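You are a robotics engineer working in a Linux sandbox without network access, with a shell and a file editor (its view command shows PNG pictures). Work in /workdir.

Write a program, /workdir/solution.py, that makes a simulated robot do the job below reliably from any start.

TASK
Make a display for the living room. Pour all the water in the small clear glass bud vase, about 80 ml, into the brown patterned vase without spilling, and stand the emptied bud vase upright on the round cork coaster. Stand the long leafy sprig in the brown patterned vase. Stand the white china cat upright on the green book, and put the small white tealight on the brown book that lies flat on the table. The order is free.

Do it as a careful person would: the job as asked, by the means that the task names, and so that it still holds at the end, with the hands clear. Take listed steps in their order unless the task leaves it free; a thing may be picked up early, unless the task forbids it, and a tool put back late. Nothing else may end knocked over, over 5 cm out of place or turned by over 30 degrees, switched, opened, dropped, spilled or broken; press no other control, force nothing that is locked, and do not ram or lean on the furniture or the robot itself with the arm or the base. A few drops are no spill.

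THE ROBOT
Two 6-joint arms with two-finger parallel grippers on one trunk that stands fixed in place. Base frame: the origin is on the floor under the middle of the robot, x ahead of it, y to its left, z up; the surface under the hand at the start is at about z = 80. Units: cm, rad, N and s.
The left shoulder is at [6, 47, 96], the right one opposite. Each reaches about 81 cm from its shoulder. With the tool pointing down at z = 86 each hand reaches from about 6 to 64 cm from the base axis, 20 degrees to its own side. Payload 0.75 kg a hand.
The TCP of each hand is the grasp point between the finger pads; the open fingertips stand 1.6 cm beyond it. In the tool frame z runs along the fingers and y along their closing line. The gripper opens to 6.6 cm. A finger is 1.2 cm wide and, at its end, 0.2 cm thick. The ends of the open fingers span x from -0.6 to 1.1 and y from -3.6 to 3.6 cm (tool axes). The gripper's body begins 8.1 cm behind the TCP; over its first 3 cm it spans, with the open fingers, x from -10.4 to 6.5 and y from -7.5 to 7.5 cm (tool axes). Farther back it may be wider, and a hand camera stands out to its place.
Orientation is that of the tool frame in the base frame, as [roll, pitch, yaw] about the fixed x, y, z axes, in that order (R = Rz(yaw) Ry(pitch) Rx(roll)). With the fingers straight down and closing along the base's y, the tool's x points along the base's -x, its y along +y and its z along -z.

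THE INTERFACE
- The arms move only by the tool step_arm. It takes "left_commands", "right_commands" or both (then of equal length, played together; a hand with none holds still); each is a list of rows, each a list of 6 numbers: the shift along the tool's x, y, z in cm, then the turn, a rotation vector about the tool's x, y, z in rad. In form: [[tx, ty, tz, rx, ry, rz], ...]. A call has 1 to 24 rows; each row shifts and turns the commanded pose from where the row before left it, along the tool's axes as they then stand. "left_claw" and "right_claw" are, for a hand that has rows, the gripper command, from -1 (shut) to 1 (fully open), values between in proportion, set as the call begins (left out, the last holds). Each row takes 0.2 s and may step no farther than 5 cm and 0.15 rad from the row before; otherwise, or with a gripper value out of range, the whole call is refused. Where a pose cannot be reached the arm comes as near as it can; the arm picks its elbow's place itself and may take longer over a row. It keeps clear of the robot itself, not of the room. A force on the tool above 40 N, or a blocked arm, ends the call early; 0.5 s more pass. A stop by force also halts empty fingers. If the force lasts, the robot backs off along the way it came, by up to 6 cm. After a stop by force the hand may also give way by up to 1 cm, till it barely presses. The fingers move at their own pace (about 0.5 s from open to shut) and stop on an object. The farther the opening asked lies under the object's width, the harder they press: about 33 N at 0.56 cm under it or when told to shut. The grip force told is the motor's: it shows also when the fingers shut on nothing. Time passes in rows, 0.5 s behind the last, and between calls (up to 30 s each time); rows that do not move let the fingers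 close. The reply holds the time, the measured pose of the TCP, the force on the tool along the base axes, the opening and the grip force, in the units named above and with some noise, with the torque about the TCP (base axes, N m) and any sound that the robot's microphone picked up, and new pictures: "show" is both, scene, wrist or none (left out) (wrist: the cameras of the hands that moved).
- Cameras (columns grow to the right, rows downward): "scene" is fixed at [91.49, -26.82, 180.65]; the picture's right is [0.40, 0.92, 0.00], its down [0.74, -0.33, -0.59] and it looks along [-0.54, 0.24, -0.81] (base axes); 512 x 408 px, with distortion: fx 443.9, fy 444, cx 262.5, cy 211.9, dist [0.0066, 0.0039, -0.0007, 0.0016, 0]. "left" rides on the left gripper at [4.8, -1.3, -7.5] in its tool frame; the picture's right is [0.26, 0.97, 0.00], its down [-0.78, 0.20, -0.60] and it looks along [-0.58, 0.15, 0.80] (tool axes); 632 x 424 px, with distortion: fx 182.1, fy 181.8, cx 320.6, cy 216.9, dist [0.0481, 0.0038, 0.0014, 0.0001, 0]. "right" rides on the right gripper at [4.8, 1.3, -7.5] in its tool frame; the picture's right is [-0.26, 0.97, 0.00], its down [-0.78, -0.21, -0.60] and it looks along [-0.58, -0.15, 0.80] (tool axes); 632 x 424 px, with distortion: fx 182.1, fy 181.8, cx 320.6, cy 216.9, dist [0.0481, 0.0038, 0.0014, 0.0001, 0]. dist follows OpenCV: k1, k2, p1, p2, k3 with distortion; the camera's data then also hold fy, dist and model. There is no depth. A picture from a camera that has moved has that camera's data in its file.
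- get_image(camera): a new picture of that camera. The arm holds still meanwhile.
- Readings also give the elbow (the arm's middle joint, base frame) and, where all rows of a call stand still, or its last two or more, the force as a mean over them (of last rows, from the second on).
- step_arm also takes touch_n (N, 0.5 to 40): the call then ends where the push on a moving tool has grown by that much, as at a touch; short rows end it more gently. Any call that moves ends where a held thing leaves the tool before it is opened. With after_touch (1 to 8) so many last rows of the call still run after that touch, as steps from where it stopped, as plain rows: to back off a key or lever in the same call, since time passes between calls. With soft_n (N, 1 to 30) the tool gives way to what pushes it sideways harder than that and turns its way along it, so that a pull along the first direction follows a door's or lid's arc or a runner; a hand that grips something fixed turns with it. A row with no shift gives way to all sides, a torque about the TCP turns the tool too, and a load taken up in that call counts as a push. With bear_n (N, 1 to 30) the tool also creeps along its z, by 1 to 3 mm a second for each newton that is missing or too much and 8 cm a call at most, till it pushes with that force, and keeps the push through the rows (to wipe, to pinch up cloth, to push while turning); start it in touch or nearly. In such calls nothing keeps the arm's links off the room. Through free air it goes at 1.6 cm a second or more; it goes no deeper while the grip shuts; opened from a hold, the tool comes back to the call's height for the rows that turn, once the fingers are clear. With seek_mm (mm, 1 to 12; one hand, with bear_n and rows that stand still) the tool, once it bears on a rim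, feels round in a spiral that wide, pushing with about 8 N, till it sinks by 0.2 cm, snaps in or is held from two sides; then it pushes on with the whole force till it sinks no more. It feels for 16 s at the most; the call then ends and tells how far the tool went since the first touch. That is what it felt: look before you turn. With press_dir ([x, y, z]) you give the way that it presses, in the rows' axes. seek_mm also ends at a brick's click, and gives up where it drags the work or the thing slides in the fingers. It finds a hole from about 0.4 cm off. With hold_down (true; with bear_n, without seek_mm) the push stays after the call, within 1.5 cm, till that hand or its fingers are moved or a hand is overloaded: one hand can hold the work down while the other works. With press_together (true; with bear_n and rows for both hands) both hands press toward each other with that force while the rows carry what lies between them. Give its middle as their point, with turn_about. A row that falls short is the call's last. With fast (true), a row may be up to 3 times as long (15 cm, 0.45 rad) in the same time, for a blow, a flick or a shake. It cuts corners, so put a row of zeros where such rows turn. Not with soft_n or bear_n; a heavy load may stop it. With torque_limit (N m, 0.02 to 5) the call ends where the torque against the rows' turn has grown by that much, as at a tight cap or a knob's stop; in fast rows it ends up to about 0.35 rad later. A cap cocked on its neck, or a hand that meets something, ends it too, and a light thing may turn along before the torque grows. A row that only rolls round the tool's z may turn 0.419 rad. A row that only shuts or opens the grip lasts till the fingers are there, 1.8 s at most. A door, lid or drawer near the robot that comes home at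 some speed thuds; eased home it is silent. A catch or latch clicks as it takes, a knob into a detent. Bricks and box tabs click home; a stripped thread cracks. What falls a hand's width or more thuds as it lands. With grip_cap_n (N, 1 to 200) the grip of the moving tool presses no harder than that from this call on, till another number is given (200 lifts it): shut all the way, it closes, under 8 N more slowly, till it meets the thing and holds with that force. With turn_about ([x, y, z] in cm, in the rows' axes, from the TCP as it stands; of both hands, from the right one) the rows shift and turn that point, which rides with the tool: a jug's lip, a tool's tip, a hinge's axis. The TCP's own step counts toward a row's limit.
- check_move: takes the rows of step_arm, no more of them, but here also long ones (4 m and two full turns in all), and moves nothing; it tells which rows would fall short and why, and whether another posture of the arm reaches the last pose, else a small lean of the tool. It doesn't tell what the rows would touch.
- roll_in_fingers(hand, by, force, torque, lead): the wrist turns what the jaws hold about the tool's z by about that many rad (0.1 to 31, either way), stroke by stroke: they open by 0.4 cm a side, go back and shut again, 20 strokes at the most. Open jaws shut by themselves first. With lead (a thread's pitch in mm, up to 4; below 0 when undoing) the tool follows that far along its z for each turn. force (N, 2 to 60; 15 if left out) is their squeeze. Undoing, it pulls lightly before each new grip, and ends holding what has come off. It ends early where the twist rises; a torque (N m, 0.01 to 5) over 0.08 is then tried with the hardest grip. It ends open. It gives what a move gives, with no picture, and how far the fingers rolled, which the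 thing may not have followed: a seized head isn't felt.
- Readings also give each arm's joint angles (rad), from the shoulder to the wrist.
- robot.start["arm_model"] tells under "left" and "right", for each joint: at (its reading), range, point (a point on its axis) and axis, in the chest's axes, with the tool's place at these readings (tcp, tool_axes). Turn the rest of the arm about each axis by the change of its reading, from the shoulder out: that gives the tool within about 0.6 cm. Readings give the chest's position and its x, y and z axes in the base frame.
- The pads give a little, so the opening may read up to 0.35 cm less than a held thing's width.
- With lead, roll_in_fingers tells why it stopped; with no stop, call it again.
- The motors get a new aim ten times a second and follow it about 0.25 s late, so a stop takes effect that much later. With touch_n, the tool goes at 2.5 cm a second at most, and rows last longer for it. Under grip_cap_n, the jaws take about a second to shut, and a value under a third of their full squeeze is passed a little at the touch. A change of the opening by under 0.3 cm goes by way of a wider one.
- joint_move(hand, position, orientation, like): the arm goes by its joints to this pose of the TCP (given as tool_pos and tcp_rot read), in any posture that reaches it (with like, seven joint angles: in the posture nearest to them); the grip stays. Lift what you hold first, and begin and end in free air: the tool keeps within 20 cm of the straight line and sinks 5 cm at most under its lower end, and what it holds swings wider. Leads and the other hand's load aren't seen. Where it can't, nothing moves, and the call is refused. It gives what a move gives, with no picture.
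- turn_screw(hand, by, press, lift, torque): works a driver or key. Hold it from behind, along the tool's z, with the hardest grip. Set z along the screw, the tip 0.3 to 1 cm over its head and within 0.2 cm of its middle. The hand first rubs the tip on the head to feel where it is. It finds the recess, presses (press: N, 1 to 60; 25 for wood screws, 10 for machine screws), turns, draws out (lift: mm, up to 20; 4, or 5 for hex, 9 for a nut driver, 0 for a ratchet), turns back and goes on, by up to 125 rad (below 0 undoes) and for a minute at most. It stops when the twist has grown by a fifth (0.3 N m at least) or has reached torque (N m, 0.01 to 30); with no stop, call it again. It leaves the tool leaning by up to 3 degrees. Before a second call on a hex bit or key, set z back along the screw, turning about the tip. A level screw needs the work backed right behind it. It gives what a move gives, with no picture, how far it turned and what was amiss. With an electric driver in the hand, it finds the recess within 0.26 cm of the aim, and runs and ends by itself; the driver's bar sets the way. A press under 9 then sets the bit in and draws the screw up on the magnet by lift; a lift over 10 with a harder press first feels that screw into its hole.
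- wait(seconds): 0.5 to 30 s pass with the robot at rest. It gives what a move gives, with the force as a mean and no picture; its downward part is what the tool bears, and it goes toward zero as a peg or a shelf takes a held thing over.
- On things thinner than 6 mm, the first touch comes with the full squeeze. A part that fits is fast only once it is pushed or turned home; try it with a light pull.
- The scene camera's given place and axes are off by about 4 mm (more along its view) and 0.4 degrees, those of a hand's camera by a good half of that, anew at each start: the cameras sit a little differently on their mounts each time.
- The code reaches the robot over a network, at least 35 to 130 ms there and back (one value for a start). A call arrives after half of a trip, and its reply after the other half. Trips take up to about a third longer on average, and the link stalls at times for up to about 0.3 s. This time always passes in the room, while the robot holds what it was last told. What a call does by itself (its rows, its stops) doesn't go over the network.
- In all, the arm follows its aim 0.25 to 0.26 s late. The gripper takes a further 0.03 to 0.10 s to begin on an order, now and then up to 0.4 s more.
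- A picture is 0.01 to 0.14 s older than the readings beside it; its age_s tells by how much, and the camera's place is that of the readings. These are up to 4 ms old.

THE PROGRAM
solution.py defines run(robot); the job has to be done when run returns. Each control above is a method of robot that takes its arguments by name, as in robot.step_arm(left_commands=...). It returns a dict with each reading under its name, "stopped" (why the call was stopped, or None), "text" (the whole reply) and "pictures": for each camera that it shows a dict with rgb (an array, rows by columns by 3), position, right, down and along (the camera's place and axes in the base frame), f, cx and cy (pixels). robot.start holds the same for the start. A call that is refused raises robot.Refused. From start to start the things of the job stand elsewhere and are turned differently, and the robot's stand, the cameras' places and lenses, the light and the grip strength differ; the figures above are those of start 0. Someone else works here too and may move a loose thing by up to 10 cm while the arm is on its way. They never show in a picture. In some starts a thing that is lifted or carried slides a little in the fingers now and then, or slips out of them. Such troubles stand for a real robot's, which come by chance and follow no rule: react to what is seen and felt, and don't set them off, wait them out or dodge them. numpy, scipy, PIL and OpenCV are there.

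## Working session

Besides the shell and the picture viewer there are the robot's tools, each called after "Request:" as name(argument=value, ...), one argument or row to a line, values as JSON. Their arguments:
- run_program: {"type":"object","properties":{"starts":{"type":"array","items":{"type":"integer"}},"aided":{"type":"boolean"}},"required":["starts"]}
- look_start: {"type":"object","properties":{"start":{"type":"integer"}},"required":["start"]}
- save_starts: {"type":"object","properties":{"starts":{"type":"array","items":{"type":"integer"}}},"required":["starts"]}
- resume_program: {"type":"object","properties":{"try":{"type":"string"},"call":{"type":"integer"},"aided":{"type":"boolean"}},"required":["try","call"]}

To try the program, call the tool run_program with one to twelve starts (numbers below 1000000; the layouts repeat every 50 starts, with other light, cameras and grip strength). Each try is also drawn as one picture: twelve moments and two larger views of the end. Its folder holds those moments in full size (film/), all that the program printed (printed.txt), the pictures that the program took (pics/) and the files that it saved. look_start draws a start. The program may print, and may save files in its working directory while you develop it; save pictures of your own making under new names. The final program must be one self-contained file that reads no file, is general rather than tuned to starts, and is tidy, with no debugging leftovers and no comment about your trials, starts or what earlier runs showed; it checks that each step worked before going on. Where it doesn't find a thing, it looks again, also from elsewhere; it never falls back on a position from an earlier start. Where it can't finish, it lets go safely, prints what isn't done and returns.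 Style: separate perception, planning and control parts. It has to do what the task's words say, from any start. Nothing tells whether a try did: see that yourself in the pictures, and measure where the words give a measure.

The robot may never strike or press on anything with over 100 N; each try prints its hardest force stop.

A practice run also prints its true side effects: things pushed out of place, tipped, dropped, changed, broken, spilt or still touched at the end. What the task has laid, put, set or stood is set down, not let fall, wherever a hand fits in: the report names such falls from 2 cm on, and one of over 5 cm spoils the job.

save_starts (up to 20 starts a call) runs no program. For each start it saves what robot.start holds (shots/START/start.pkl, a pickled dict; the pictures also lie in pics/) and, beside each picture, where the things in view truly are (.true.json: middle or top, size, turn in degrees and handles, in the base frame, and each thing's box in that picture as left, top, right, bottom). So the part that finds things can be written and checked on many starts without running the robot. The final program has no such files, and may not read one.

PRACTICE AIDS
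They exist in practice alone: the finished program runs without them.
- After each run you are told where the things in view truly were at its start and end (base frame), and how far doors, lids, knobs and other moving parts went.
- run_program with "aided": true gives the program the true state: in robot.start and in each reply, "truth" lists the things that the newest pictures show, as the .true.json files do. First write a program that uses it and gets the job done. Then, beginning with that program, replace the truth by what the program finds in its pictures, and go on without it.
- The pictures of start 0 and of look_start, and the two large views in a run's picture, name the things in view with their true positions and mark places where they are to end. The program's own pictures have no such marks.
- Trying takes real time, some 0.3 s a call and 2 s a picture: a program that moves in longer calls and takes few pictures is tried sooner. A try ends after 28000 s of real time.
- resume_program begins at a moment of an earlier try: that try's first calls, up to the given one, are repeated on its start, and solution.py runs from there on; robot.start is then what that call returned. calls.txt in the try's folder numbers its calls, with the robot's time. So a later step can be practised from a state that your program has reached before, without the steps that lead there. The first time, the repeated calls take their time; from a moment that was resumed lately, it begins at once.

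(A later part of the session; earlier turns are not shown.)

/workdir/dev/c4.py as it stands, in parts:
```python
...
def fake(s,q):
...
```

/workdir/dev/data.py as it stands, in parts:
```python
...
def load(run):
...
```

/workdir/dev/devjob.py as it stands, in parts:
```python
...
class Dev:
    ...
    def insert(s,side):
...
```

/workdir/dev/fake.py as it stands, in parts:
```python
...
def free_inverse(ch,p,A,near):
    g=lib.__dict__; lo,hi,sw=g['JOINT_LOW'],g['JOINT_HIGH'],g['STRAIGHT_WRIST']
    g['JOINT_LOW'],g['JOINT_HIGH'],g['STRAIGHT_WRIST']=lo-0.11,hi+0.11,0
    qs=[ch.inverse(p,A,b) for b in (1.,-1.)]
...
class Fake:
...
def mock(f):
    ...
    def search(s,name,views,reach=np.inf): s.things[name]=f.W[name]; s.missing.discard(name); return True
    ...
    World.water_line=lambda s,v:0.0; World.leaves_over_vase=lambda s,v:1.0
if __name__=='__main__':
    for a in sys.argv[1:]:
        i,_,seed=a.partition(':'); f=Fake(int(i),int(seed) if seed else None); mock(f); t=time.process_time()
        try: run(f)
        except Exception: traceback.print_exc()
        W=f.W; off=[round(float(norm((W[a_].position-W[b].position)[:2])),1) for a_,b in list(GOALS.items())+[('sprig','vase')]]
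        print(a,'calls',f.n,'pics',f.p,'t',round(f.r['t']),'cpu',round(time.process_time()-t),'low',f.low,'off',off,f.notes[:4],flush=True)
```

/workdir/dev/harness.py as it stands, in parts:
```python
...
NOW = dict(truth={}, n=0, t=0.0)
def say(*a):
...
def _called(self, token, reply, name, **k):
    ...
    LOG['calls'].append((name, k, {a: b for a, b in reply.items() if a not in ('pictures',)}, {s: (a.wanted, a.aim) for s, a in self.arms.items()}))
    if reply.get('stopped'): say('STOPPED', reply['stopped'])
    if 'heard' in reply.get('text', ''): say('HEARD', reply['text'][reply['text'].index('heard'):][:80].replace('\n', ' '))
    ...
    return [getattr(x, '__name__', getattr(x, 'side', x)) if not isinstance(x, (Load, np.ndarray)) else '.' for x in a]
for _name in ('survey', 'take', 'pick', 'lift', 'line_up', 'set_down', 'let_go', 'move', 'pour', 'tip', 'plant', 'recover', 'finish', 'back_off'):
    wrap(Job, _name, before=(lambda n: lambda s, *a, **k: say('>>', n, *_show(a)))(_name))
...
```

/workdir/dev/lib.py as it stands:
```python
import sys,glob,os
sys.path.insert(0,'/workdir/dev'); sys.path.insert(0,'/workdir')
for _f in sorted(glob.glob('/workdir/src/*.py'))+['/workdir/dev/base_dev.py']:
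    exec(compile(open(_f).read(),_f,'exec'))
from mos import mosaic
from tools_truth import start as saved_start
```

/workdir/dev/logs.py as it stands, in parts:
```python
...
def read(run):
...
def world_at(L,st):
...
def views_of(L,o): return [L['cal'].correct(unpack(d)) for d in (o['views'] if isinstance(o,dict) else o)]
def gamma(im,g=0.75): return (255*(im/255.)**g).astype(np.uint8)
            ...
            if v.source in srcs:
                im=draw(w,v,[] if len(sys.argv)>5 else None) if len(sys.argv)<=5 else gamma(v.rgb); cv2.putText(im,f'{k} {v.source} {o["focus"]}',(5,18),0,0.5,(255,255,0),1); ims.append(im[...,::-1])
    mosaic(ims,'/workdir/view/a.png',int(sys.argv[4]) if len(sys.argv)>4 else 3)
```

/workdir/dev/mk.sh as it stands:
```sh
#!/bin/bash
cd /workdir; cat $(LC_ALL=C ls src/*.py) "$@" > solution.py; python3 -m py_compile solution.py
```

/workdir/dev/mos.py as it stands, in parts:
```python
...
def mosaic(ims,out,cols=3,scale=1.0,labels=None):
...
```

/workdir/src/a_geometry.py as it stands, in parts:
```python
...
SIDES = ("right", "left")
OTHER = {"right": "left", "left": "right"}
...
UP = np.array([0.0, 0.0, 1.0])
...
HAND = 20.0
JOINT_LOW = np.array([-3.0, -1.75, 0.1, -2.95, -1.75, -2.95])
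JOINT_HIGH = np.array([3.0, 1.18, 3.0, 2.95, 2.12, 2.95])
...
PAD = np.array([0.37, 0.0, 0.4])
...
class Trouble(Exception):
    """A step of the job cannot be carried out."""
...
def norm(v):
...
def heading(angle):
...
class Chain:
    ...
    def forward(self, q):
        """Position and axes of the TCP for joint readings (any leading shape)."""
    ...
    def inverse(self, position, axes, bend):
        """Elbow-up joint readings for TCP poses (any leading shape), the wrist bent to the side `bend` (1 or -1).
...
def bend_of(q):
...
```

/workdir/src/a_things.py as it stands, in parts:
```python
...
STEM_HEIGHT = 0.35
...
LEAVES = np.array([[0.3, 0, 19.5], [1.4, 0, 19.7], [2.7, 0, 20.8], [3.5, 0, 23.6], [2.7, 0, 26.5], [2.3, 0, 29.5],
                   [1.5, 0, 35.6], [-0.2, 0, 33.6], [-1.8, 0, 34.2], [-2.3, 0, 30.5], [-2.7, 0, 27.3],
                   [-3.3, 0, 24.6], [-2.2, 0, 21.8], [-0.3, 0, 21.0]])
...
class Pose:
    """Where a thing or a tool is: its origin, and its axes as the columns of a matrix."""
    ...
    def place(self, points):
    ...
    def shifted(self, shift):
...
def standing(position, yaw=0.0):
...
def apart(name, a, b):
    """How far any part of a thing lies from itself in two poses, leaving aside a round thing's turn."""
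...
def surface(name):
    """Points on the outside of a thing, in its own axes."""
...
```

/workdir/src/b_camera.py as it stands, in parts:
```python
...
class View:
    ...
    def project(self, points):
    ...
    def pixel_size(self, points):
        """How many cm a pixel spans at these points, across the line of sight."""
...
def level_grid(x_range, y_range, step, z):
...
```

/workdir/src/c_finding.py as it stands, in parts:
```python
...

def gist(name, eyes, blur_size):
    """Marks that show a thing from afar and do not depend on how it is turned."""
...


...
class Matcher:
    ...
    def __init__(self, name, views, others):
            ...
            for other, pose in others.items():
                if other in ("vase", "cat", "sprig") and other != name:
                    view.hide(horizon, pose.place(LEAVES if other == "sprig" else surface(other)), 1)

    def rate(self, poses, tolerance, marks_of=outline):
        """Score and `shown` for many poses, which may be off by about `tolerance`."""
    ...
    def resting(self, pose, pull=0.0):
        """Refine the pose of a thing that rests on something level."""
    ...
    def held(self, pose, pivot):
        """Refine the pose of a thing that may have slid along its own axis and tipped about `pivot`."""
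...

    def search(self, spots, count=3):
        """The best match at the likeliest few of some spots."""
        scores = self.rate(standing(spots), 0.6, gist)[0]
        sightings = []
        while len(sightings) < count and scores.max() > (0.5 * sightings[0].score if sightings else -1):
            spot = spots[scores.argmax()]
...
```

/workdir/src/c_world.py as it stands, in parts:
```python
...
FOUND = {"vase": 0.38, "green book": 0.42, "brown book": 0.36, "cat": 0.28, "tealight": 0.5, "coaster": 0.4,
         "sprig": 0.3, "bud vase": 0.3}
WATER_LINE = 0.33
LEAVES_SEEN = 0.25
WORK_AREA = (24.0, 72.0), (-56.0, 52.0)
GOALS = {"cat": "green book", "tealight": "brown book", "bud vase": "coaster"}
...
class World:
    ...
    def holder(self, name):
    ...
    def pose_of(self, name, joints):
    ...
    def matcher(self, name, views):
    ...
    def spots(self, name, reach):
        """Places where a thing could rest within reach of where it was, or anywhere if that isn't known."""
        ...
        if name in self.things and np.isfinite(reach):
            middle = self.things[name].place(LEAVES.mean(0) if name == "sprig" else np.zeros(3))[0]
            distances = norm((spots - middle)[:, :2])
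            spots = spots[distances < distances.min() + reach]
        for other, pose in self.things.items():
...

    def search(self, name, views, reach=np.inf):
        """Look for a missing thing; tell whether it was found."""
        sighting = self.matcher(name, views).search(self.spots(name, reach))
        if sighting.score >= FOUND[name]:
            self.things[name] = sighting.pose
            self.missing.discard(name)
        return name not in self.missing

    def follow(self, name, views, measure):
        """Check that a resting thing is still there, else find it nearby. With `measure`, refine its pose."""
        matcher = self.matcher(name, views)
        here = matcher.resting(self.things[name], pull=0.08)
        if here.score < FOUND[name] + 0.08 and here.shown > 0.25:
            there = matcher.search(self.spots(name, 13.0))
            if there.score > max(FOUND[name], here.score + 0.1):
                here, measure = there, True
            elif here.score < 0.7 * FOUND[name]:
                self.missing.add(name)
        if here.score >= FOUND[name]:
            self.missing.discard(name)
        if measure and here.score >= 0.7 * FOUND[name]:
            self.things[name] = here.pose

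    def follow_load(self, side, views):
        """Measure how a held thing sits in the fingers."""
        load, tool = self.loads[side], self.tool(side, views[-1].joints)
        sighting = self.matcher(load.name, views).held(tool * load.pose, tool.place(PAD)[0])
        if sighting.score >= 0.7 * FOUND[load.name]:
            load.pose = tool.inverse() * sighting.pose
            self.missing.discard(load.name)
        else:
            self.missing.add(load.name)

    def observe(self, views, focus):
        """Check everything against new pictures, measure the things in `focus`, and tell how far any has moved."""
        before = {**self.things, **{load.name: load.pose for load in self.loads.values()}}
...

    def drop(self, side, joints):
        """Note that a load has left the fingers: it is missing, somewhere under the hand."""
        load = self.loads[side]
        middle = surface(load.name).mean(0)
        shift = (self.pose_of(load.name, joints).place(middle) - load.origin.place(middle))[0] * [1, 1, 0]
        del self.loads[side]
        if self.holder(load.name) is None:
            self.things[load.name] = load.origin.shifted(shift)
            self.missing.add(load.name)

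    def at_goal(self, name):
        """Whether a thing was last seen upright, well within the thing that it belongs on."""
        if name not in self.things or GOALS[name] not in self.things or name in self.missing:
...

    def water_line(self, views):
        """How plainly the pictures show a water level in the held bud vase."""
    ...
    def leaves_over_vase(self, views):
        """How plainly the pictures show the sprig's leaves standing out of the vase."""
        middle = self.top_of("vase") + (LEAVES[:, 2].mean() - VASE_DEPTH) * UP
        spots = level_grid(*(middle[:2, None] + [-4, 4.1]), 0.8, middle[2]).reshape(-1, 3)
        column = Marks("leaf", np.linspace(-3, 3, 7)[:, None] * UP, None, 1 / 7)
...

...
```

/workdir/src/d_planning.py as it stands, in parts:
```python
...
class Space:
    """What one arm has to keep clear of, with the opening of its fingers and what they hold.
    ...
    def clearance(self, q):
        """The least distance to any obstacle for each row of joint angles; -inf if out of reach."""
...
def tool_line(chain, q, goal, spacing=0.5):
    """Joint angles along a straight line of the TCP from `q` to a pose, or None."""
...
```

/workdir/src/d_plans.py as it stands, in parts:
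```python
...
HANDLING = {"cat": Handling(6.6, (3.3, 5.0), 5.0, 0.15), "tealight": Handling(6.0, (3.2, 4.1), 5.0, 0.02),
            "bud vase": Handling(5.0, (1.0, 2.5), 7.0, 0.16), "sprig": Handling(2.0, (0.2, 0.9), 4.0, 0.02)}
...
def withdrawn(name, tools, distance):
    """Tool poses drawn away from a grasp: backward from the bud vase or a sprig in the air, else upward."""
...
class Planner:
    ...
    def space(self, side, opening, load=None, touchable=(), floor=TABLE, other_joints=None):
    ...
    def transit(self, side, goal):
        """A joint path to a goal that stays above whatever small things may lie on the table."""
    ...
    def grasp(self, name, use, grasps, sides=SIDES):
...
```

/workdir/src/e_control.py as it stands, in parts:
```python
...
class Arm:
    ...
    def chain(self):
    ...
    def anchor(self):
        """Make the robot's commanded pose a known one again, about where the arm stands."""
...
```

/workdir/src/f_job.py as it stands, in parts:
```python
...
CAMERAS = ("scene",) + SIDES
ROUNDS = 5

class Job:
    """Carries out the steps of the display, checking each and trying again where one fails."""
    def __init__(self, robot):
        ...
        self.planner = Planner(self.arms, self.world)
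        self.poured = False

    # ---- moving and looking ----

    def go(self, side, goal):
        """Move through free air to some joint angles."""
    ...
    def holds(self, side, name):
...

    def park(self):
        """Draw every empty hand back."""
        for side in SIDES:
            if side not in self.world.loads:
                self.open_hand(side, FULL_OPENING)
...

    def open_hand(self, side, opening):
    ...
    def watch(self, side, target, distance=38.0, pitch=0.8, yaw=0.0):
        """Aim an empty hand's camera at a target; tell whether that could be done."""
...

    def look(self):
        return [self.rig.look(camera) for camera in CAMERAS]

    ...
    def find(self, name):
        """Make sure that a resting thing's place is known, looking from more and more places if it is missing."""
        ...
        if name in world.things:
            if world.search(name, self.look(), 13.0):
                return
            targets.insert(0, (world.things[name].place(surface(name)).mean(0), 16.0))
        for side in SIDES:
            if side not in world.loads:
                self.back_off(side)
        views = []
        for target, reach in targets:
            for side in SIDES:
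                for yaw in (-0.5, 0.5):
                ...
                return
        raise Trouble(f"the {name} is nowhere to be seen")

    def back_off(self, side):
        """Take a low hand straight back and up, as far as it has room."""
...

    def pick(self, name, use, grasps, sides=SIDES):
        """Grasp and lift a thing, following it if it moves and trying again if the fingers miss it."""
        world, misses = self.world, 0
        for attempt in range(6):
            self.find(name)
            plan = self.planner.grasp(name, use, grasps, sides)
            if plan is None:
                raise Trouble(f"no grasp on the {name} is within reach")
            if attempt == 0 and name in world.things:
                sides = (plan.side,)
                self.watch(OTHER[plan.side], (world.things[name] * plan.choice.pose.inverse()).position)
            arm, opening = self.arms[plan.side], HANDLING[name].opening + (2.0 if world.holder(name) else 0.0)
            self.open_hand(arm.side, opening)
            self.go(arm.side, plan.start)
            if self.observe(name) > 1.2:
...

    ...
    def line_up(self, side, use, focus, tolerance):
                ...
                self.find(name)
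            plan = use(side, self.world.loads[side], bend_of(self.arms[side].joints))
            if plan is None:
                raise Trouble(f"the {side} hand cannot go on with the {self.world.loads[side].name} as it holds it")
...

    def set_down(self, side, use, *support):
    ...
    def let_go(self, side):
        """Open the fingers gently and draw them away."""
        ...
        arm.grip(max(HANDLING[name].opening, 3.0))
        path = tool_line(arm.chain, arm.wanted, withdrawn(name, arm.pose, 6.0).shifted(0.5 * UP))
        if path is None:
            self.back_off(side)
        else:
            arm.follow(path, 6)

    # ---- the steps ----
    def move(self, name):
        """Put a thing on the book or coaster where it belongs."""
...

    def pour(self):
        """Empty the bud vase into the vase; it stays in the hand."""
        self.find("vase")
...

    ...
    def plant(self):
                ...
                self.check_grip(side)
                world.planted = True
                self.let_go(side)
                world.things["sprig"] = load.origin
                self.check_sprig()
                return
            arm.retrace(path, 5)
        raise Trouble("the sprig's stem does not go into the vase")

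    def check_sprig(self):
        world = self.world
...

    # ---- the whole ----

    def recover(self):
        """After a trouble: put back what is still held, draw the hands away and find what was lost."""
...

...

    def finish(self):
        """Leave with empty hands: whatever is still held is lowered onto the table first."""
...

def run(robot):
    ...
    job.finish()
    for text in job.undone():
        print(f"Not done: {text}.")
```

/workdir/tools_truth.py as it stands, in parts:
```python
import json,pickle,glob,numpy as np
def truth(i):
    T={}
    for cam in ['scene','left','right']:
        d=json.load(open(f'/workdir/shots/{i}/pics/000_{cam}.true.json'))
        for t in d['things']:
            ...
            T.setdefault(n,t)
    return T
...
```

```bash
cd /workdir/dev; cat > q1.py <<'EOF'
# present / absent scores and re-finding, from logged observations
from logs import *
rng=np.random.default_rng(0); rows=[]
for run in sys.argv[2:]:
    L=read(run)
    for k,o in enumerate(L['obs']):
        if o['focus'][:1] in (('search',),('leaves',)) or k%2: continue
        w=world_at(L,o['after']); vs=views_of(L,o)
        for n,p in list(w.things.items()):
            if n in w.missing and n!='coaster': continue
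            m=w.matcher(n,vs); t=time.process_time(); here=m.resting(p,0.08); t1=time.process_time()-t
            q=p.shifted(rng.uniform(4,10)*heading(np.array(rng.uniform(0,6.3)))); w.things[n]=q
            away=m.resting(q,0.08); t=time.process_time(); there=m.search(w.spots(n,13.0)); t2=time.process_time()-t; w.things[n]=p
            rows.append((run,k,n,n in o['focus'],here.score,here.shown,away.score,away.shown,there.score,there.shown,apart(n,there.pose,p),t1,t2))
pickle.dump(rows,open(sys.argv[1],'wb'))
EOF
export OMP_NUM_THREADS=1 OPENBLAS_NUM_THREADS=1; (python3 q1.py /tmp/q1a.pkl 011_start0 &  python3 q1.py /tmp/q1b.pkl 011_start1; wait); python3 - <<'EOF'
import pickle,numpy as np
R=pickle.load(open('/tmp/q1a.pkl','rb'))+pickle.load(open('/tmp/q1b.pkl','rb'))
for n in sorted({r[2] for r in R}):
    X=[r for r in R if r[2]==n]; print(n,'t',np.mean([r[11] for r in X]).round(2),np.mean([r[12] for r in X]).round(2))
    print('  here ',' '.join(f'{r[4]:.2f}/{r[5]:.1f}' for r in sorted(X,key=lambda r:r[5])))
    print('  away ',' '.join(f'{r[6]:.2f}/{r[7]:.1f}' for r in sorted(X,key=lambda r:r[7])))
    print('  wrong',' '.join(f'{r[8]:.2f}/{r[9]:.1f}/{r[10]:.0f}' for r in X if r[10]>1.5))
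EOF
```

```text
brown book t 0.02 0.34
  here  0.34/0.5 0.34/0.5 0.43/0.5 0.46/0.5 0.49/0.5 0.49/0.5 0.33/0.5 0.31/0.5 0.43/0.6 0.35/0.6 0.35/0.6 0.48/0.6 0.38/0.6 0.50/0.6 0.38/0.6 0.37/0.6 0.50/0.7 0.40/0.7 0.49/0.7 0.48/0.8 0.34/0.8 0.50/0.9 0.40/0.9 0.49/1.0 0.48/1.0
  away  -0.02/0.5 0.04/0.5 0.08/0.5 0.02/0.5 0.08/0.5 0.04/0.5 0.16/0.5 0.07/0.5 0.02/0.5 0.10/0.6 -0.00/0.6 0.01/0.6 0.11/0.6 0.18/0.7 0.09/0.7 0.02/0.7 0.13/0.7 0.12/0.7 0.11/0.7 0.05/0.8 0.06/0.8 0.04/0.8 0.13/0.8 0.07/0.9 0.07/0.9
  wrong 0.33/0.4/5 0.31/0.8/33 0.30/0.5/6 0.31/0.5/6 0.31/0.7/6 0.34/0.9/26 0.29/0.5/6 0.22/0.7/5 0.28/0.6/6 0.18/0.8/23 0.17/0.7/9 0.18/0.7/6
bud vase t 0.02 0.07
  here  0.00/0.0 0.32/0.3 0.33/0.7 0.29/0.7 0.37/0.7 0.35/0.7 0.43/0.7 0.43/0.7 0.43/0.7 0.32/0.7 0.32/0.7 0.32/1.3 0.30/1.3 0.33/1.3 0.39/1.4 0.40/1.4 0.33/1.9 0.36/1.9 0.44/2.1 0.48/2.6 0.48/2.9
  away  0.04/0.4 0.05/0.5 0.21/0.7 0.03/0.7 -0.01/0.7 0.06/0.7 -0.10/0.7 0.06/0.8 0.05/0.8 0.06/0.9 0.03/1.0 -0.09/1.0 0.07/1.1 0.05/1.3 -0.03/1.3 -0.01/1.4 0.05/1.6 0.04/2.2 0.03/2.2 -0.09/2.2 0.08/2.3
  wrong 0.27/0.5/5
cat t 0.04 0.46
  here  0.15/0.2 0.21/0.3 0.21/0.4 0.21/0.4 0.21/0.4 0.22/0.4 0.21/0.4 0.21/0.4 0.21/0.4 0.25/0.4 0.24/0.4 0.24/0.4 0.26/0.6 0.31/0.6 0.30/0.7 0.24/0.9 0.30/1.0 0.30/1.0 0.34/1.3 0.28/1.3 0.32/1.5 0.43/1.6 0.37/1.9
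  away  0.00/0.0 0.01/0.4 0.02/0.4 0.01/0.4 0.03/0.4 0.02/0.4 0.05/0.4 0.03/0.4 0.03/0.4 0.01/0.5 0.00/0.5 0.05/0.6 0.01/0.8 -0.02/0.9 0.05/0.9 0.03/1.0 0.08/1.0 0.02/1.1 0.04/1.1 0.04/1.2 0.08/1.3 0.02/1.5 0.03/1.5
  wrong 0.20/0.6/8 0.13/0.2/8
coaster t 0.01 0.04
  here  0.00/0.0 0.00/0.0 0.00/0.0 0.12/0.0 0.19/0.1 0.19/0.1 0.48/0.4 0.36/0.4 0.36/0.4 0.31/0.4 0.33/0.4 0.23/0.5 0.24/0.5 0.23/0.5 0.24/0.5 0.38/0.5 0.36/0.6 0.40/0.7 0.30/0.8 0.28/0.8 0.48/0.9 0.46/1.0 0.33/1.2 0.51/1.3 0.27/1.3
  away  0.01/0.0 0.05/0.1 0.01/0.2 0.04/0.3 -0.00/0.3 0.03/0.4 0.03/0.4 -0.10/0.4 0.00/0.5 0.05/0.5 0.00/0.5 -0.01/0.5 0.08/0.5 -0.02/0.5 0.04/0.5 -0.05/0.7 -0.04/0.7 0.02/0.7 -0.05/0.8 -0.01/0.9 0.01/0.9 -0.01/1.1 -0.02/1.1 0.04/1.2 0.01/1.4
  wrong 0.18/0.1/6 0.16/0.5/9 0.15/0.1/8 0.11/0.4/13 0.13/0.7/16 0.19/0.2/21
green book t 0.02 0.49
  here  0.38/0.2 0.43/0.3 0.45/0.3 0.45/0.3 0.48/0.3 0.48/0.3 0.46/0.3 0.50/0.4 0.52/0.4 0.53/0.5 0.51/0.5 0.52/0.5 0.55/0.6 0.51/0.6 0.53/0.6 0.57/0.7 0.51/0.7 0.53/0.8 0.56/0.8 0.56/0.8 0.56/0.8 0.59/0.9 0.59/0.9 0.58/1.1 0.58/1.1
  away  0.05/0.2 -0.03/0.2 -0.01/0.3 -0.03/0.3 0.14/0.3 0.08/0.3 0.14/0.3 -0.04/0.4 0.11/0.4 -0.03/0.5 0.10/0.5 0.09/0.6 0.09/0.6 0.23/0.6 0.26/0.7 0.30/0.7 0.04/0.7 0.35/0.8 0.12/0.8 0.07/0.8 0.15/1.0 0.11/1.0 0.10/1.0 0.11/1.0 0.19/1.2
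  wrong 
sprig t 0.03 1.18
  here  0.34/0.5 0.33/0.5 0.36/0.6 0.40/0.6 0.41/0.6 0.40/0.6 0.40/0.7 0.40/0.8 0.42/0.8 0.44/0.8 0.41/0.9 0.38/1.0 0.34/1.0 0.41/1.0 0.30/1.2 0.23/1.3 0.30/1.6
  away  0.15/0.6 -0.01/0.6 0.11/0.7 0.00/0.7 0.02/0.7 0.02/0.7 0.08/0.7 0.24/0.8 0.15/0.8 0.02/0.9 0.04/0.9 0.03/1.0 -0.01/1.1 0.01/1.2 0.08/1.2 0.00/1.3 -0.01/1.7
  wrong 
tealight t 0.01 0.03
  here  0.50/0.3 0.58/0.5 0.58/0.5 0.55/0.5 0.56/0.5 0.56/0.5 0.56/0.5 0.56/0.5 0.52/0.6 0.59/0.6 0.55/0.7 0.66/0.8 0.58/0.9 0.65/0.9 0.68/1.0 0.67/1.0 0.68/1.1 0.65/1.1 0.64/1.2 0.57/1.2 0.55/1.4 0.67/1.4 0.70/1.5
  away  0.01/0.4 0.02/0.4 0.00/0.5 0.10/0.5 -0.06/0.5 0.03/0.5 -0.01/0.5 0.26/0.5 0.01/0.6 0.05/0.7 0.02/0.7 0.08/0.7 -0.00/0.7 0.05/0.8 0.08/0.8 0.04/0.9 0.13/0.9 0.01/0.9 0.04/1.0 0.02/1.1 0.02/1.1 -0.01/1.2 0.03/1.9
  wrong 
vase t 0.02 0.08
  here  0.55/1.0 0.59/1.1 0.56/1.4 0.56/1.4 0.64/1.4 0.68/1.5 0.68/1.5 0.62/1.5 0.57/1.5 0.63/1.5 0.65/1.5 0.58/1.6 0.68/1.7 0.58/1.7 0.68/1.7 0.60/1.7 0.65/1.7 0.56/1.7 0.61/1.8 0.61/1.8 0.62/1.9 0.68/1.9 0.44/2.1 0.44/2.1 0.67/2.1
  away  0.17/0.6 0.11/0.8 0.09/0.8 0.10/0.9 0.10/1.0 0.07/1.1 0.07/1.3 0.02/1.3 0.02/1.4 0.04/1.4 0.02/1.5 0.04/1.5 0.03/1.5 -0.00/1.6 0.02/1.6 0.05/1.7 0.04/1.7 0.10/1.7 0.06/1.8 0.05/1.8 0.09/1.8 0.12/1.8 0.10/1.9 0.07/2.0 0.01/2.7
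  wrong 0.20/0.7/16 0.12/1.7/7
```

```bash
cd /workdir/dev; export OMP_NUM_THREADS=1 OPENBLAS_NUM_THREADS=1; cat > w1.py <<'EOF'
from logs import *
ims=[]
for run,ks in (('011_start0',(7,9,10,11,13)),('011_start1',(8,10,11,12,14))):
    L=read(run)
    for k in ks:
        o=L['obs'][k]; w=world_at(L,o['after']); vs=views_of(L,o)
        print(run,k,round(w.water_line(vs),2),[round(w.water_line([v]),2) for v in vs])
        p=w.pose_of('bud vase',vs[-1].joints); c=p.place(4*UP)[0]
        for v in vs:
            u=v.project(c); r=max(20,int(8/v.pixel_size(c)))
            M=np.array([[1,0,-(u[0]-r)],[0,1,-(u[1]-r)]],float)*(250/(2*r))
            im=cv2.warpAffine(gamma(v.rgb),M,(250,250),flags=cv2.INTER_CUBIC); cv2.putText(im,f'{k} {v.source}',(5,18),0,0.5,(255,255,0),1); ims.append(im[...,::-1])
ims=[ims[i*3+j+15*r] for i in range(5) for r in range(2) for j in range(3)]
mosaic(ims,'/workdir/view/a.png',6)
EOF
python3 w1.py
```

```text
011_start0 7 0.56 [np.float64(0.6), np.float64(0.47), np.float64(0.55)]
011_start0 9 0.52 [np.float64(0.4), np.float64(0.5), np.float64(0.36)]
011_start0 10 0.32 [np.float64(0.37), np.float64(0.32), np.float64(0.15)]
011_start0 11 0.3 [np.float64(0.34), np.float64(0.39), np.float64(0.14)]
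011_start0 13 0.22 [np.float64(0.3), np.float64(0.2), np.float64(0.16)]
011_start1 8 0.51 [np.float64(0.4), np.float64(0.45), np.float64(0.53)]
011_start1 10 0.45 [np.float64(0.28), np.float64(0.48), np.float64(0.25)]
011_start1 11 0.22 [np.float64(0.34), np.float64(0.13), np.float64(0.13)]
011_start1 12 0.3 [np.float64(0.13), np.float64(0.38), np.float64(0.21)]
011_start1 14 0.26 [np.float64(0.35), np.float64(0.22), np.float64(0.08)]
```

View /workdir/view/a.png

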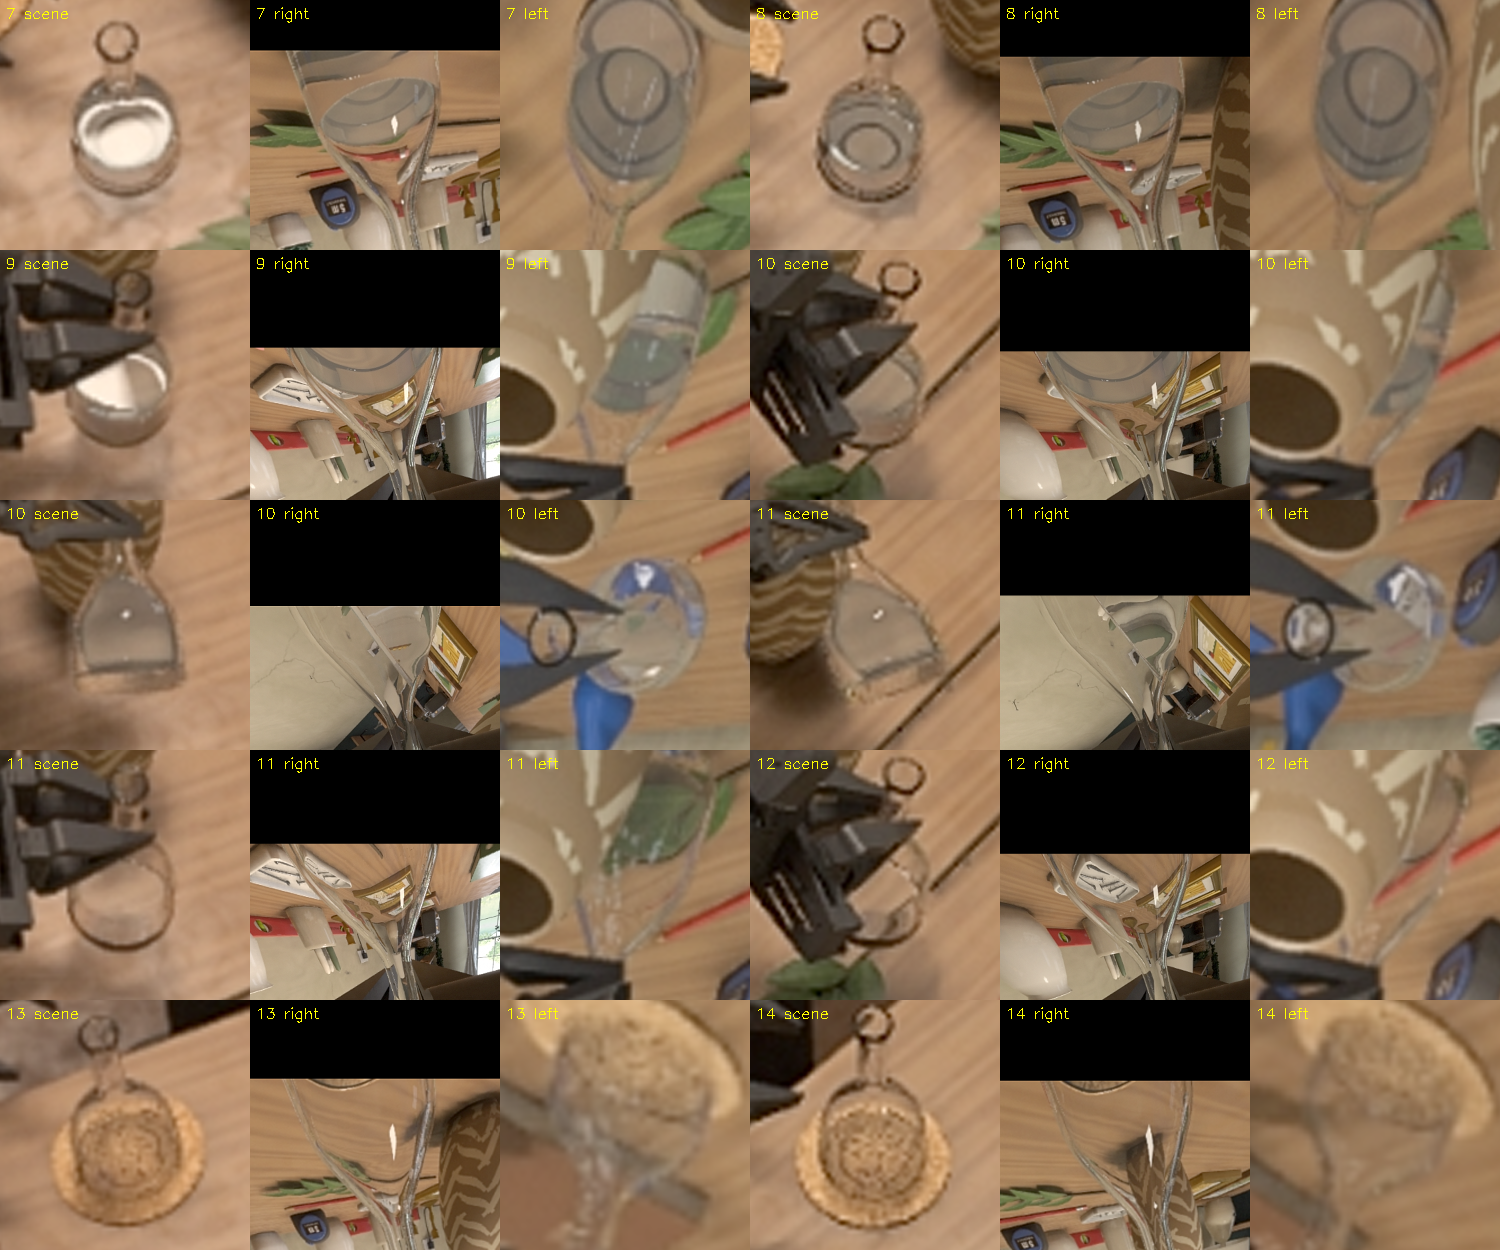

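```bash
cd /workdir && python3 - <<'EOF'
import re
def sub(p,a,b,cnt=1):
    s=open(p).read(); assert s.count(a)>=1,(p,a); open(p,'w').write(s.replace(a,b) if cnt==0 else s.replace(a,b,cnt))
sub('src/a_geometry.py','JOINT_LOW = np.array([-3.0, -1.75, 0.1,','JOINT_LOW = np.array([-3.0, -1.75, 0.44,')
f='src/c_finding.py'
sub(f,'''                if other in ("vase", "cat", "sprig") and other != name:
''','''                if other != name and (other in ("vase", "cat", "sprig") or (other, name) == ("bud vase", "coaster")):
''')
sub(f,'''    def search(self, spots, count=3):
        """The best match at the likeliest few of some spots."""
        scores = self.rate(standing(spots), 0.6, gist)[0]
        sightings = []
''','''    def search(self, spots, like=None, count=3):
        """The best match at the likeliest few of some spots, or at any of them if turned `like` a known pose."""
        scores = self.rate(standing(spots), 0.6, gist)[0]
        sightings = []
        if like is not None:
            shifted = Pose(spots + (like.position - anchor(self.name, like)), np.tile(like.axes, (len(spots), 1, 1)))
            sightings.append(self.resting(shifted[self.rate(shifted, 0.6)[0].argmax()]))
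''')
sub(f,'''def gist(name, eyes, blur_size):''','''def anchor(name, pose):
    """The spot, on what a thing rests on, over which its gist lies."""
    return pose.place(LEAVES.mean(0))[0] - STEM_HEIGHT * UP if name == "sprig" else pose.position


def gist(name, eyes, blur_size):''')
f='src/c_world.py'
sub(f,'''WATER_LINE = 0.33
LEAVES_SEEN = 0.25''','''# The share of that score which is enough where the thing is expected.
FAINT = 0.6
WATER_LINE = 0.39
LEAVES_SEEN = 0.15''')
sub(f,'''            middle = self.things[name].place(LEAVES.mean(0) if name == "sprig" else np.zeros(3))[0]
            distances = norm((spots - middle)[:, :2])
''','''            distances = norm((spots - anchor(name, self.things[name]))[:, :2])
''')
s=open(f).read()
a=s.index('    def search(self, name, views'); b=s.index('    def observe(self')
s=s[:a]+'''    def search(self, name, views, reach=np.inf):
        """Look for a missing thing; tell whether it was found."""
        like = self.things[name] if np.isfinite(reach) else None
        sighting = self.matcher(name, views).search(self.spots(name, reach), like)
        if sighting.score >= FOUND[name]:
            self.things[name] = sighting.pose
            self.missing.discard(name)
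        return name not in self.missing

    def follow(self, name, views, measure):
        """Check that a resting thing is still there, else find it nearby. With `measure`, refine its pose."""
        matcher, plain, faint = self.matcher(name, views), FOUND[name], FAINT * FOUND[name]
        here = matcher.resting(self.things[name], pull=0.08)
        if here.score < (plain + 0.08 if measure else faint) and here.shown > 0.3:
            there = matcher.search(self.spots(name, NEARBY), self.things[name])
            if there.score > max(plain, here.score + 0.12) and there.shown > 0.3:
                here, measure = there, True
            elif here.score < faint:
                self.missing.add(name)
        if here.score >= plain:
            self.missing.discard(name)
        if measure and here.score >= faint and here.shown > 0.3:
            self.things[name] = here.pose

    def follow_load(self, side, views):
        """Measure how a held thing sits in the fingers."""
        load, tool = self.loads[side], self.tool(side, views[-1].joints)
        sighting = self.matcher(load.name, views).held(tool * load.pose, tool.place(PAD)[0])
        if sighting.score >= FAINT * FOUND[load.name]:
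            load.pose = tool.inverse() * sighting.pose
            self.missing.discard(load.name)
        else:
            self.missing.add(load.name)

'''+s[b:]
s=s.replace('WORK_AREA = (24.0','NEARBY = 13.0\nWORK_AREA = (24.0')
a=s.index('    def drop(self'); b=s.index('    def at_goal(')
s=s[:a]+'''    def drop(self, side, joints):
        """Note that a load has left the fingers: it is missing, somewhere under the hand."""
        load, pose = self.loads[side], self.pose_of(self.loads[side].name, joints)
        middle = surface(load.name).mean(0)
        del self.loads[side]
        if self.holder(load.name) is None:
            self.things[load.name] = load.origin.shifted((pose.place(middle) - load.origin.place(middle))[0] * [1, 1, 0])
            self.missing.add(load.name)
            if load.name == "sprig":
                self.planted = norm((pose.position - self.things["vase"].position)[:2]) < 5

'''+s[b:]
s=s.replace('level_grid(*(middle[:2, None] + [-4, 4.1]), 0.8, middle[2])','level_grid(*(middle[:2, None] + [-5.6, 5.7]), 0.8, middle[2])')
open(f,'w').write(s)

f='src/f_job.py'
sub(f,'ROUNDS = 5','TRIES = 4\nSEARCHES = 2')
sub(f,'''        self.poured = False

''','''        self.poured = False
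        self.searches = dict.fromkeys(FOUND, SEARCHES)

''')
sub(f,'''    def park(self):
        """Draw every empty hand back."""
        for side in SIDES:
''','''    def park(self, sides=SIDES):
        """Draw the empty ones of these hands back."""
        for side in sides:
''')
sub(f,'''    def look(self):
''','''    def make_room(self, side, make_plan):
        """A plan that an arm has a clear way to, with the other hand drawn back if that takes it; else None."""
        for crowded in (False, True):
            if crowded:
                self.park([OTHER[side]])
            plan = make_plan()
            if plan is not None and self.planner.transit(plan.side, plan.start) is not None:
                return plan
        return None

    def look(self):
''')
sub(f,'''            if world.search(name, self.look(), 13.0):
                return
            targets.insert(0, (world.things[name].place(surface(name)).mean(0), 16.0))
        for side in SIDES:
            if side not in world.loads:
                self.back_off(side)
        views = []
        for target, reach in targets:
''','''            if world.search(name, self.look(), NEARBY):
                return
            targets.insert(0, (world.things[name].place(surface(name)).mean(0), 1.5 * NEARBY))
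        for side in SIDES:
            if side not in world.loads:
                self.back_off(side)
        views = []
        for target, reach in targets if self.searches[name] else []:
''')
sub(f,'''        raise Trouble(f"the {name} is nowhere to be seen")
''','''        self.searches[name] = max(0, self.searches[name] - 1)
        raise Trouble(f"the {name} is nowhere to be seen")
''')
s=open(f).read()
a=s.index('    def pick(self'); b=s.index('            self.open_hand(arm.side, opening)\n            self.go(')
s=s[:a]+'''    def pick(self, name, use, grasps, sides=SIDES):
        """Grasp and lift a thing, following it if it moves and trying again if the fingers miss it."""
        world, misses = self.world, 0
        plan = self.planner.grasp(name, use, grasps, sides)
        if plan is not None and name in world.things:
            self.watch(OTHER[plan.side], (world.things[name] * plan.choice.pose.inverse()).position)
        for _ in range(6):
            self.find(name)
            plan = plan and self.make_room(plan.side, lambda: self.planner.grasp(name, use, grasps, [plan.side]))
            if plan is None:
                raise Trouble(f"no grasp on the {name} is within reach")
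            arm, opening = self.arms[plan.side], HANDLING[name].opening + (2.0 if world.holder(name) else 0.0)
'''+s[b:]
s=s.replace('''            plan = use(side, self.world.loads[side], bend_of(self.arms[side].joints))
''','''            plan = self.make_room(side, lambda: use(side, self.world.loads[side], bend_of(self.arms[side].joints)))
''')
s=s.replace('''                world.planted = True
                self.let_go(side)
                world.things["sprig"] = load.origin
                self.check_sprig()
                return
''','''                world.planted = True
                self.let_go(side)
                return
''')
a=s.index('    def check_sprig('); b=s.index('    # ---- the whole')
s=s[:a]+s[b:]
s=s.replace('''    def pour(self):
''','''    def put_away(self):
        """Stand the bud vase on the coaster, once it is empty."""
        if self.poured:
            self.move("bud vase")

    def pour(self):
''')
a=s.index('    def recover('); b=s.index('    def finish(')
s=s[:a]+'''    def review(self):
        """With the hands drawn back, check every thing and look for those that are not where they should be."""
        world = self.world
        self.park()
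        views = self.look()
        world.observe(views, ())
        if world.planted and world.leaves_over_vase(views) > LEAVES_SEEN:
            world.things.pop("sprig", None)
            world.missing.discard("sprig")
        elif world.planted:
            world.missing.add("sprig")
            world.planted = not self.attempt(self.find, "sprig")
        for name in FOUND:
            if name in world.things and not (name == "sprig" and world.planted):
                self.attempt(self.find, name)

    def recover(self):
        """After a trouble: put back what is still held, draw the hands away and find what was lost."""
        world = self.world
        for side, load in list(world.loads.items()):
            if self.holds(side, load.name):
                self.back_off(side)
                self.set_down(side, self.planner.to_origin)
            else:
                world.drop(side, self.rig.joints)
                self.arms[side].payload = 0.0
                self.open_hand(side, HANDLING[load.name].opening)
        for side in SIDES:
            self.back_off(side)
        self.review()

    def attempt(self, action, *arguments):
        """Run an action; tell whether it came through without trouble."""
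        try:
            action(*arguments)
            return True
        except Trouble as trouble:
            print(f"Trouble: {trouble}.")
            return False

    def undone(self):
        """The steps that are not done, by their description."""
        world = self.world
        steps = {"stand the cat on the green book": (world.at_goal("cat"), self.move, "cat"),
                 "put the tealight on the brown book": (world.at_goal("tealight"), self.move, "tealight"),
                 "pour the water into the vase": (self.poured, self.pour),
                 "stand the emptied bud vase on the coaster": (self.poured and world.at_goal("bud vase"), self.put_away),
                 "stand the sprig in the vase": (world.planted, self.plant)}
        return {text: step for text, (done, *step) in steps.items() if not done}

    def work(self):
        """Take the first step that is not done, till all are done and reviewed or have used up their tries."""
        tries, reviewed = dict.fromkeys(self.undone(), TRIES), True
        while True:
            text = next((text for text in self.undone() if tries[text]), None)
            if text is None and reviewed:
                return
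            if text is None:
                step, reviewed = [self.review], True
            else:
                step, reviewed = self.undone()[text], False
                tries[text] -= 1
            if not (self.attempt(*step) and self.attempt(self.park)) and not self.attempt(self.recover):
                self.attempt(self.recover)

'''+s[b:]
s=s.replace('''    for text in job.undone():
        print(f"Not done: {text}.")''','''    for text in job.undone():
        print(f"Not done: {text}.")
    for name in job.world.missing:
        print(f"Not seen at the end: the {name}.")''')
open(f,'w').write(s)
sub('dev/harness.py',"    if reply.get('stopped'): say(","    if NOW['n'] > 520: raise RuntimeError('too many calls')\n    if reply.get('stopped'): say(")
sub('dev/harness.py',"'finish', 'back_off'","'finish', 'review'")
sub('dev/fake.py',"        try: run(f)\n","        picks=[]; Job.pick=lambda s,n,u,*a_: (lambda r:(picks.append(n[0]+r[0].upper()+('*' if u.__name__ in ('offer','to_middle') else '')),r)[1])(PICK(s,n,u,*a_))\n        try: run(f)\n")
sub('dev/fake.py',"if __name__=='__main__':","PICK=Job.pick\nif __name__=='__main__':")
sub('dev/fake.py',"'off',off,","'off',off,*picks,")
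sub('dev/fake.py',"lo-0.11,hi+0.11,0","lo-0.11,hi+0.11,0")
EOF
cd dev; export OMP_NUM_THREADS=1 OPENBLAS_NUM_THREADS=1; (timeout 560 python3 fake.py $(seq 0 18) > /tmp/f1.txt 2>&1 &); timeout 560 python3 fake.py $(seq 19 37) > /tmp/f2.txt 2>&1; sleep 8; cat /tmp/f1.txt /tmp/f2.txt | cut -c1-200
```

```text
0 calls 113 pics 79 t 328 cpu 9 low (1.32, 'sprig') off [0.0, 0.0, 0.0, 0.0] cL tR bR sR []
1 calls 114 pics 79 t 326 cpu 9 low (1.82, 'sprig') off [0.0, 0.0, 0.0, 0.0] cL tR bR sR []
Trouble: there is no clear way for the right arm.
2 calls 125 pics 91 t 354 cpu 12 low (1.84, 'vase') off [0.0, 0.0, 0.0, 0.0] cL tR bR sL* sR []
3 calls 117 pics 79 t 342 cpu 13 low (1.84, 'vase') off [0.0, 0.0, 0.0, 0.0] cL tR bR sR []
4 calls 110 pics 79 t 320 cpu 10 low (1.84, 'vase') off [0.0, 0.0, 0.0, 0.0] cL tR bR sR []
5 calls 111 pics 79 t 323 cpu 10 low (0.72, 'vase') off [0.0, 0.0, 0.0, 0.0] cL tR bR sR []
6 calls 111 pics 79 t 324 cpu 8 low (0.85, 'vase') off [0.0, 0.0, 0.0, 0.0] cL tR bR sR []
7 calls 126 pics 88 t 358 cpu 11 low (1.84, 'vase') off [0.0, 0.0, 0.0, 0.0] cL tR bR sL* sR []
8 calls 116 pics 79 t 335 cpu 10 low (1.32, 'sprig') off [0.0, 0.0, 0.0, 0.0] cL tR bR sR []
9 calls 112 pics 79 t 321 cpu 10 low (0.95, 'sprig') off [0.0, 0.0, 0.0, 0.0] cL tR bR sR []
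10 calls 124 pics 88 t 356 cpu 12 low (1.84, 'vase') off [0.0, 0.0, 0.0, 0.0] cL tR bR sL* sR []
11 calls 115 pics 79 t 331 cpu 9 low (1.83, 'vase') off [0.0, 0.0, 0.0, 0.0] cL tR bR sR []
12 calls 114 pics 79 t 327 cpu 10 low (1.32, 'sprig') off [0.0, 0.0, 0.0, 0.0] cL tR bR sR []
13 calls 113 pics 79 t 326 cpu 10 low (1.82, 'sprig') off [0.0, 0.0, 0.0, 0.0] cL tR bR sR []
14 calls 113 pics 79 t 321 cpu 10 low (0.95, 'sprig') off [0.0, 0.0, 0.0, 0.0] cL tR bR sR []
15 calls 111 pics 79 t 319 cpu 13 low (1.84, 'vase') off [0.0, 0.0, 0.0, 0.0] cL tR bR sR []
16 calls 113 pics 79 t 329 cpu 15 low (1.23, 'vase') off [0.0, 0.0, 0.0, 0.0] cL tR bR sR []
17 calls 114 pics 79 t 335 cpu 14 low (1.84, 'vase') off [0.0, 0.0, 0.0, 0.0] cL tR bR sR []
18 calls 115 pics 79 t 329 cpu 11 low (1.84, 'vase') off [0.0, 0.0, 0.0, 0.0] cL tR bR sR []
19 calls 125 pics 88 t 351 cpu 11 low (1.84, 'vase') off [0.0, 0.0, 0.0, 0.0] cL tR bR sL* sR []
20 calls 125 pics 88 t 356 cpu 11 low (1.84, 'vase') off [0.0, 0.0, 0.0, 0.0] cL tR bR sL* sR []
21 calls 114 pics 79 t 328 cpu 16 low (1.84, 'vase') off [0.0, 0.0, 0.0, 0.0] cL tR bR sR []
22 calls 111 pics 79 t 320 cpu 11 low (1.53, 'vase') off [0.0, 0.0, 0.0, 0.0] cL tR bR sR []
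23 calls 114 pics 79 t 336 cpu 11 low (1.84, 'vase') off [0.0, 0.0, 0.0, 0.0] cL tR bR sR []
24 calls 110 pics 79 t 312 cpu 9 low (0.33, 'sprig') off [0.0, 0.0, 0.0, 0.0] cL tR bR sR []
25 calls 115 pics 79 t 328 cpu 9 low (0.59, 'vase') off [0.0, 0.0, 0.0, 0.0] cL tR bR sR []
26 calls 112 pics 79 t 323 cpu 15 low (1.8, 'vase') off [0.0, 0.0, 0.0, 0.0] cL tR bR sR []
27 calls 113 pics 79 t 324 cpu 12 low (1.84, 'vase') off [0.0, 0.0, 0.0, 0.0] cL tR bR sR []
28 calls 112 pics 79 t 319 cpu 13 low (1.67, 'sprig') off [0.0, 0.0, 0.0, 0.0] cL tR bL sR []
29 calls 111 pics 79 t 315 cpu 11 low (1.81, 'vase') off [0.0, 0.0, 0.0, 0.0] cL tR bR sR []
30 calls 112 pics 79 t 329 cpu 15 low (1.31, 'vase') off [0.0, 0.0, 0.0, 0.0] cL tR bR sR []
31 calls 112 pics 79 t 324 cpu 13 low (1.64, 'vase') off [0.0, 0.0, 0.0, 0.0] cL tR bR sR []
32 calls 113 pics 79 t 323 cpu 11 low (0.45, 'sprig') off [0.0, 0.0, 0.0, 0.0] cL tR bR sR []
33 calls 111 pics 79 t 322 cpu 11 low (1.72, 'vase') off [0.0, 0.0, 0.0, 0.0] cL tR bR sR []
34 calls 112 pics 79 t 324 cpu 12 low (0.71, 'vase') off [0.0, 0.0, 0.0, 0.0] cL tR bR sR []
35 calls 115 pics 79 t 328 cpu 10 low (1.84, 'vase') off [0.0, 0.0, 0.0, 0.0] cL tR bR sR []
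36 calls 129 pics 88 t 372 cpu 15 low (1.84, 'vase') off [0.0, 0.0, 0.0, 0.0] cL tR bR sL* sR []
37 calls 112 pics 79 t 327 cpu 15 low (1.84, 'vase') off [0.0, 0.0, 0.0, 0.0] cL tR bR sR []
```

```bash
cd /workdir/dev; export OMP_NUM_THREADS=1 OPENBLAS_NUM_THREADS=1; cat > fdbg.py <<'EOF'
from fake import *
import lib
inner=lib.plan_transit
def pt(space,start,goal,*a,**k):
    r=inner(space,start,goal,*a,**k)
    if r is None:
        print('NO TRANSIT',space.chain.side,start,goal,space.chain.forward(start)[0],space.chain.forward(goal)[0],[f.name for f in traceback.extract_stack()[-7:-1]])
        for n,o in space.obstacles.items():
            s2=Space(space.chain,{n:o},3); s2.tips=space.tips; c=s2.clearance([start,goal])
            if c.min()<3: print('   ',n,c)
    return r
lib.plan_transit=pt
for a in sys.argv[1:]:
    i,_,seed=a.partition(':'); f=Fake(int(i),int(seed) if seed else None); mock(f); run(f); print(a,f.notes)
EOF
python3 fdbg.py 2
```

```text
NO TRANSIT right [0.19 0.28 1.78 1.39 1.13 1.18] [ 0.36 -0.8   1.84  0.23  1.54 -0.35] [ 48.42 -20.57 102.31] [ 22. -36. 120.] ['attempt', 'work', 'attempt', 'park', 'go', 'transit']
    leaves [-0.45 26.7 ]
Trouble: there is no clear way for the right arm.
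2 []
```

```bash
cd /workdir && python3 - <<'EOF'
def sub(p,a,b):
    s=open(p).read(); assert s.count(a)==1,(p,a); open(p,'w').write(s.replace(a,b))
sub('src/f_job.py','''        path = tool_line(arm.chain, arm.wanted, withdrawn(name, arm.pose, 6.0).shifted(0.5 * UP))
        if path is None:
            self.back_off(side)
        else:
            arm.follow(path, 6)
''','''        for distance in (9.0 if name == "sprig" else 7.0, 6.0):
            path = tool_line(arm.chain, arm.wanted, withdrawn(name, arm.pose, distance).shifted(0.5 * UP))
            if path is not None:
                arm.follow(path, 6)
                return
        self.back_off(side)
''')
EOF
cd dev; export OMP_NUM_THREADS=1 OPENBLAS_NUM_THREADS=1; python3 fdbg.py 2; cd ..; dev/mk.sh dev/harness.py
```

```text
2 []
```

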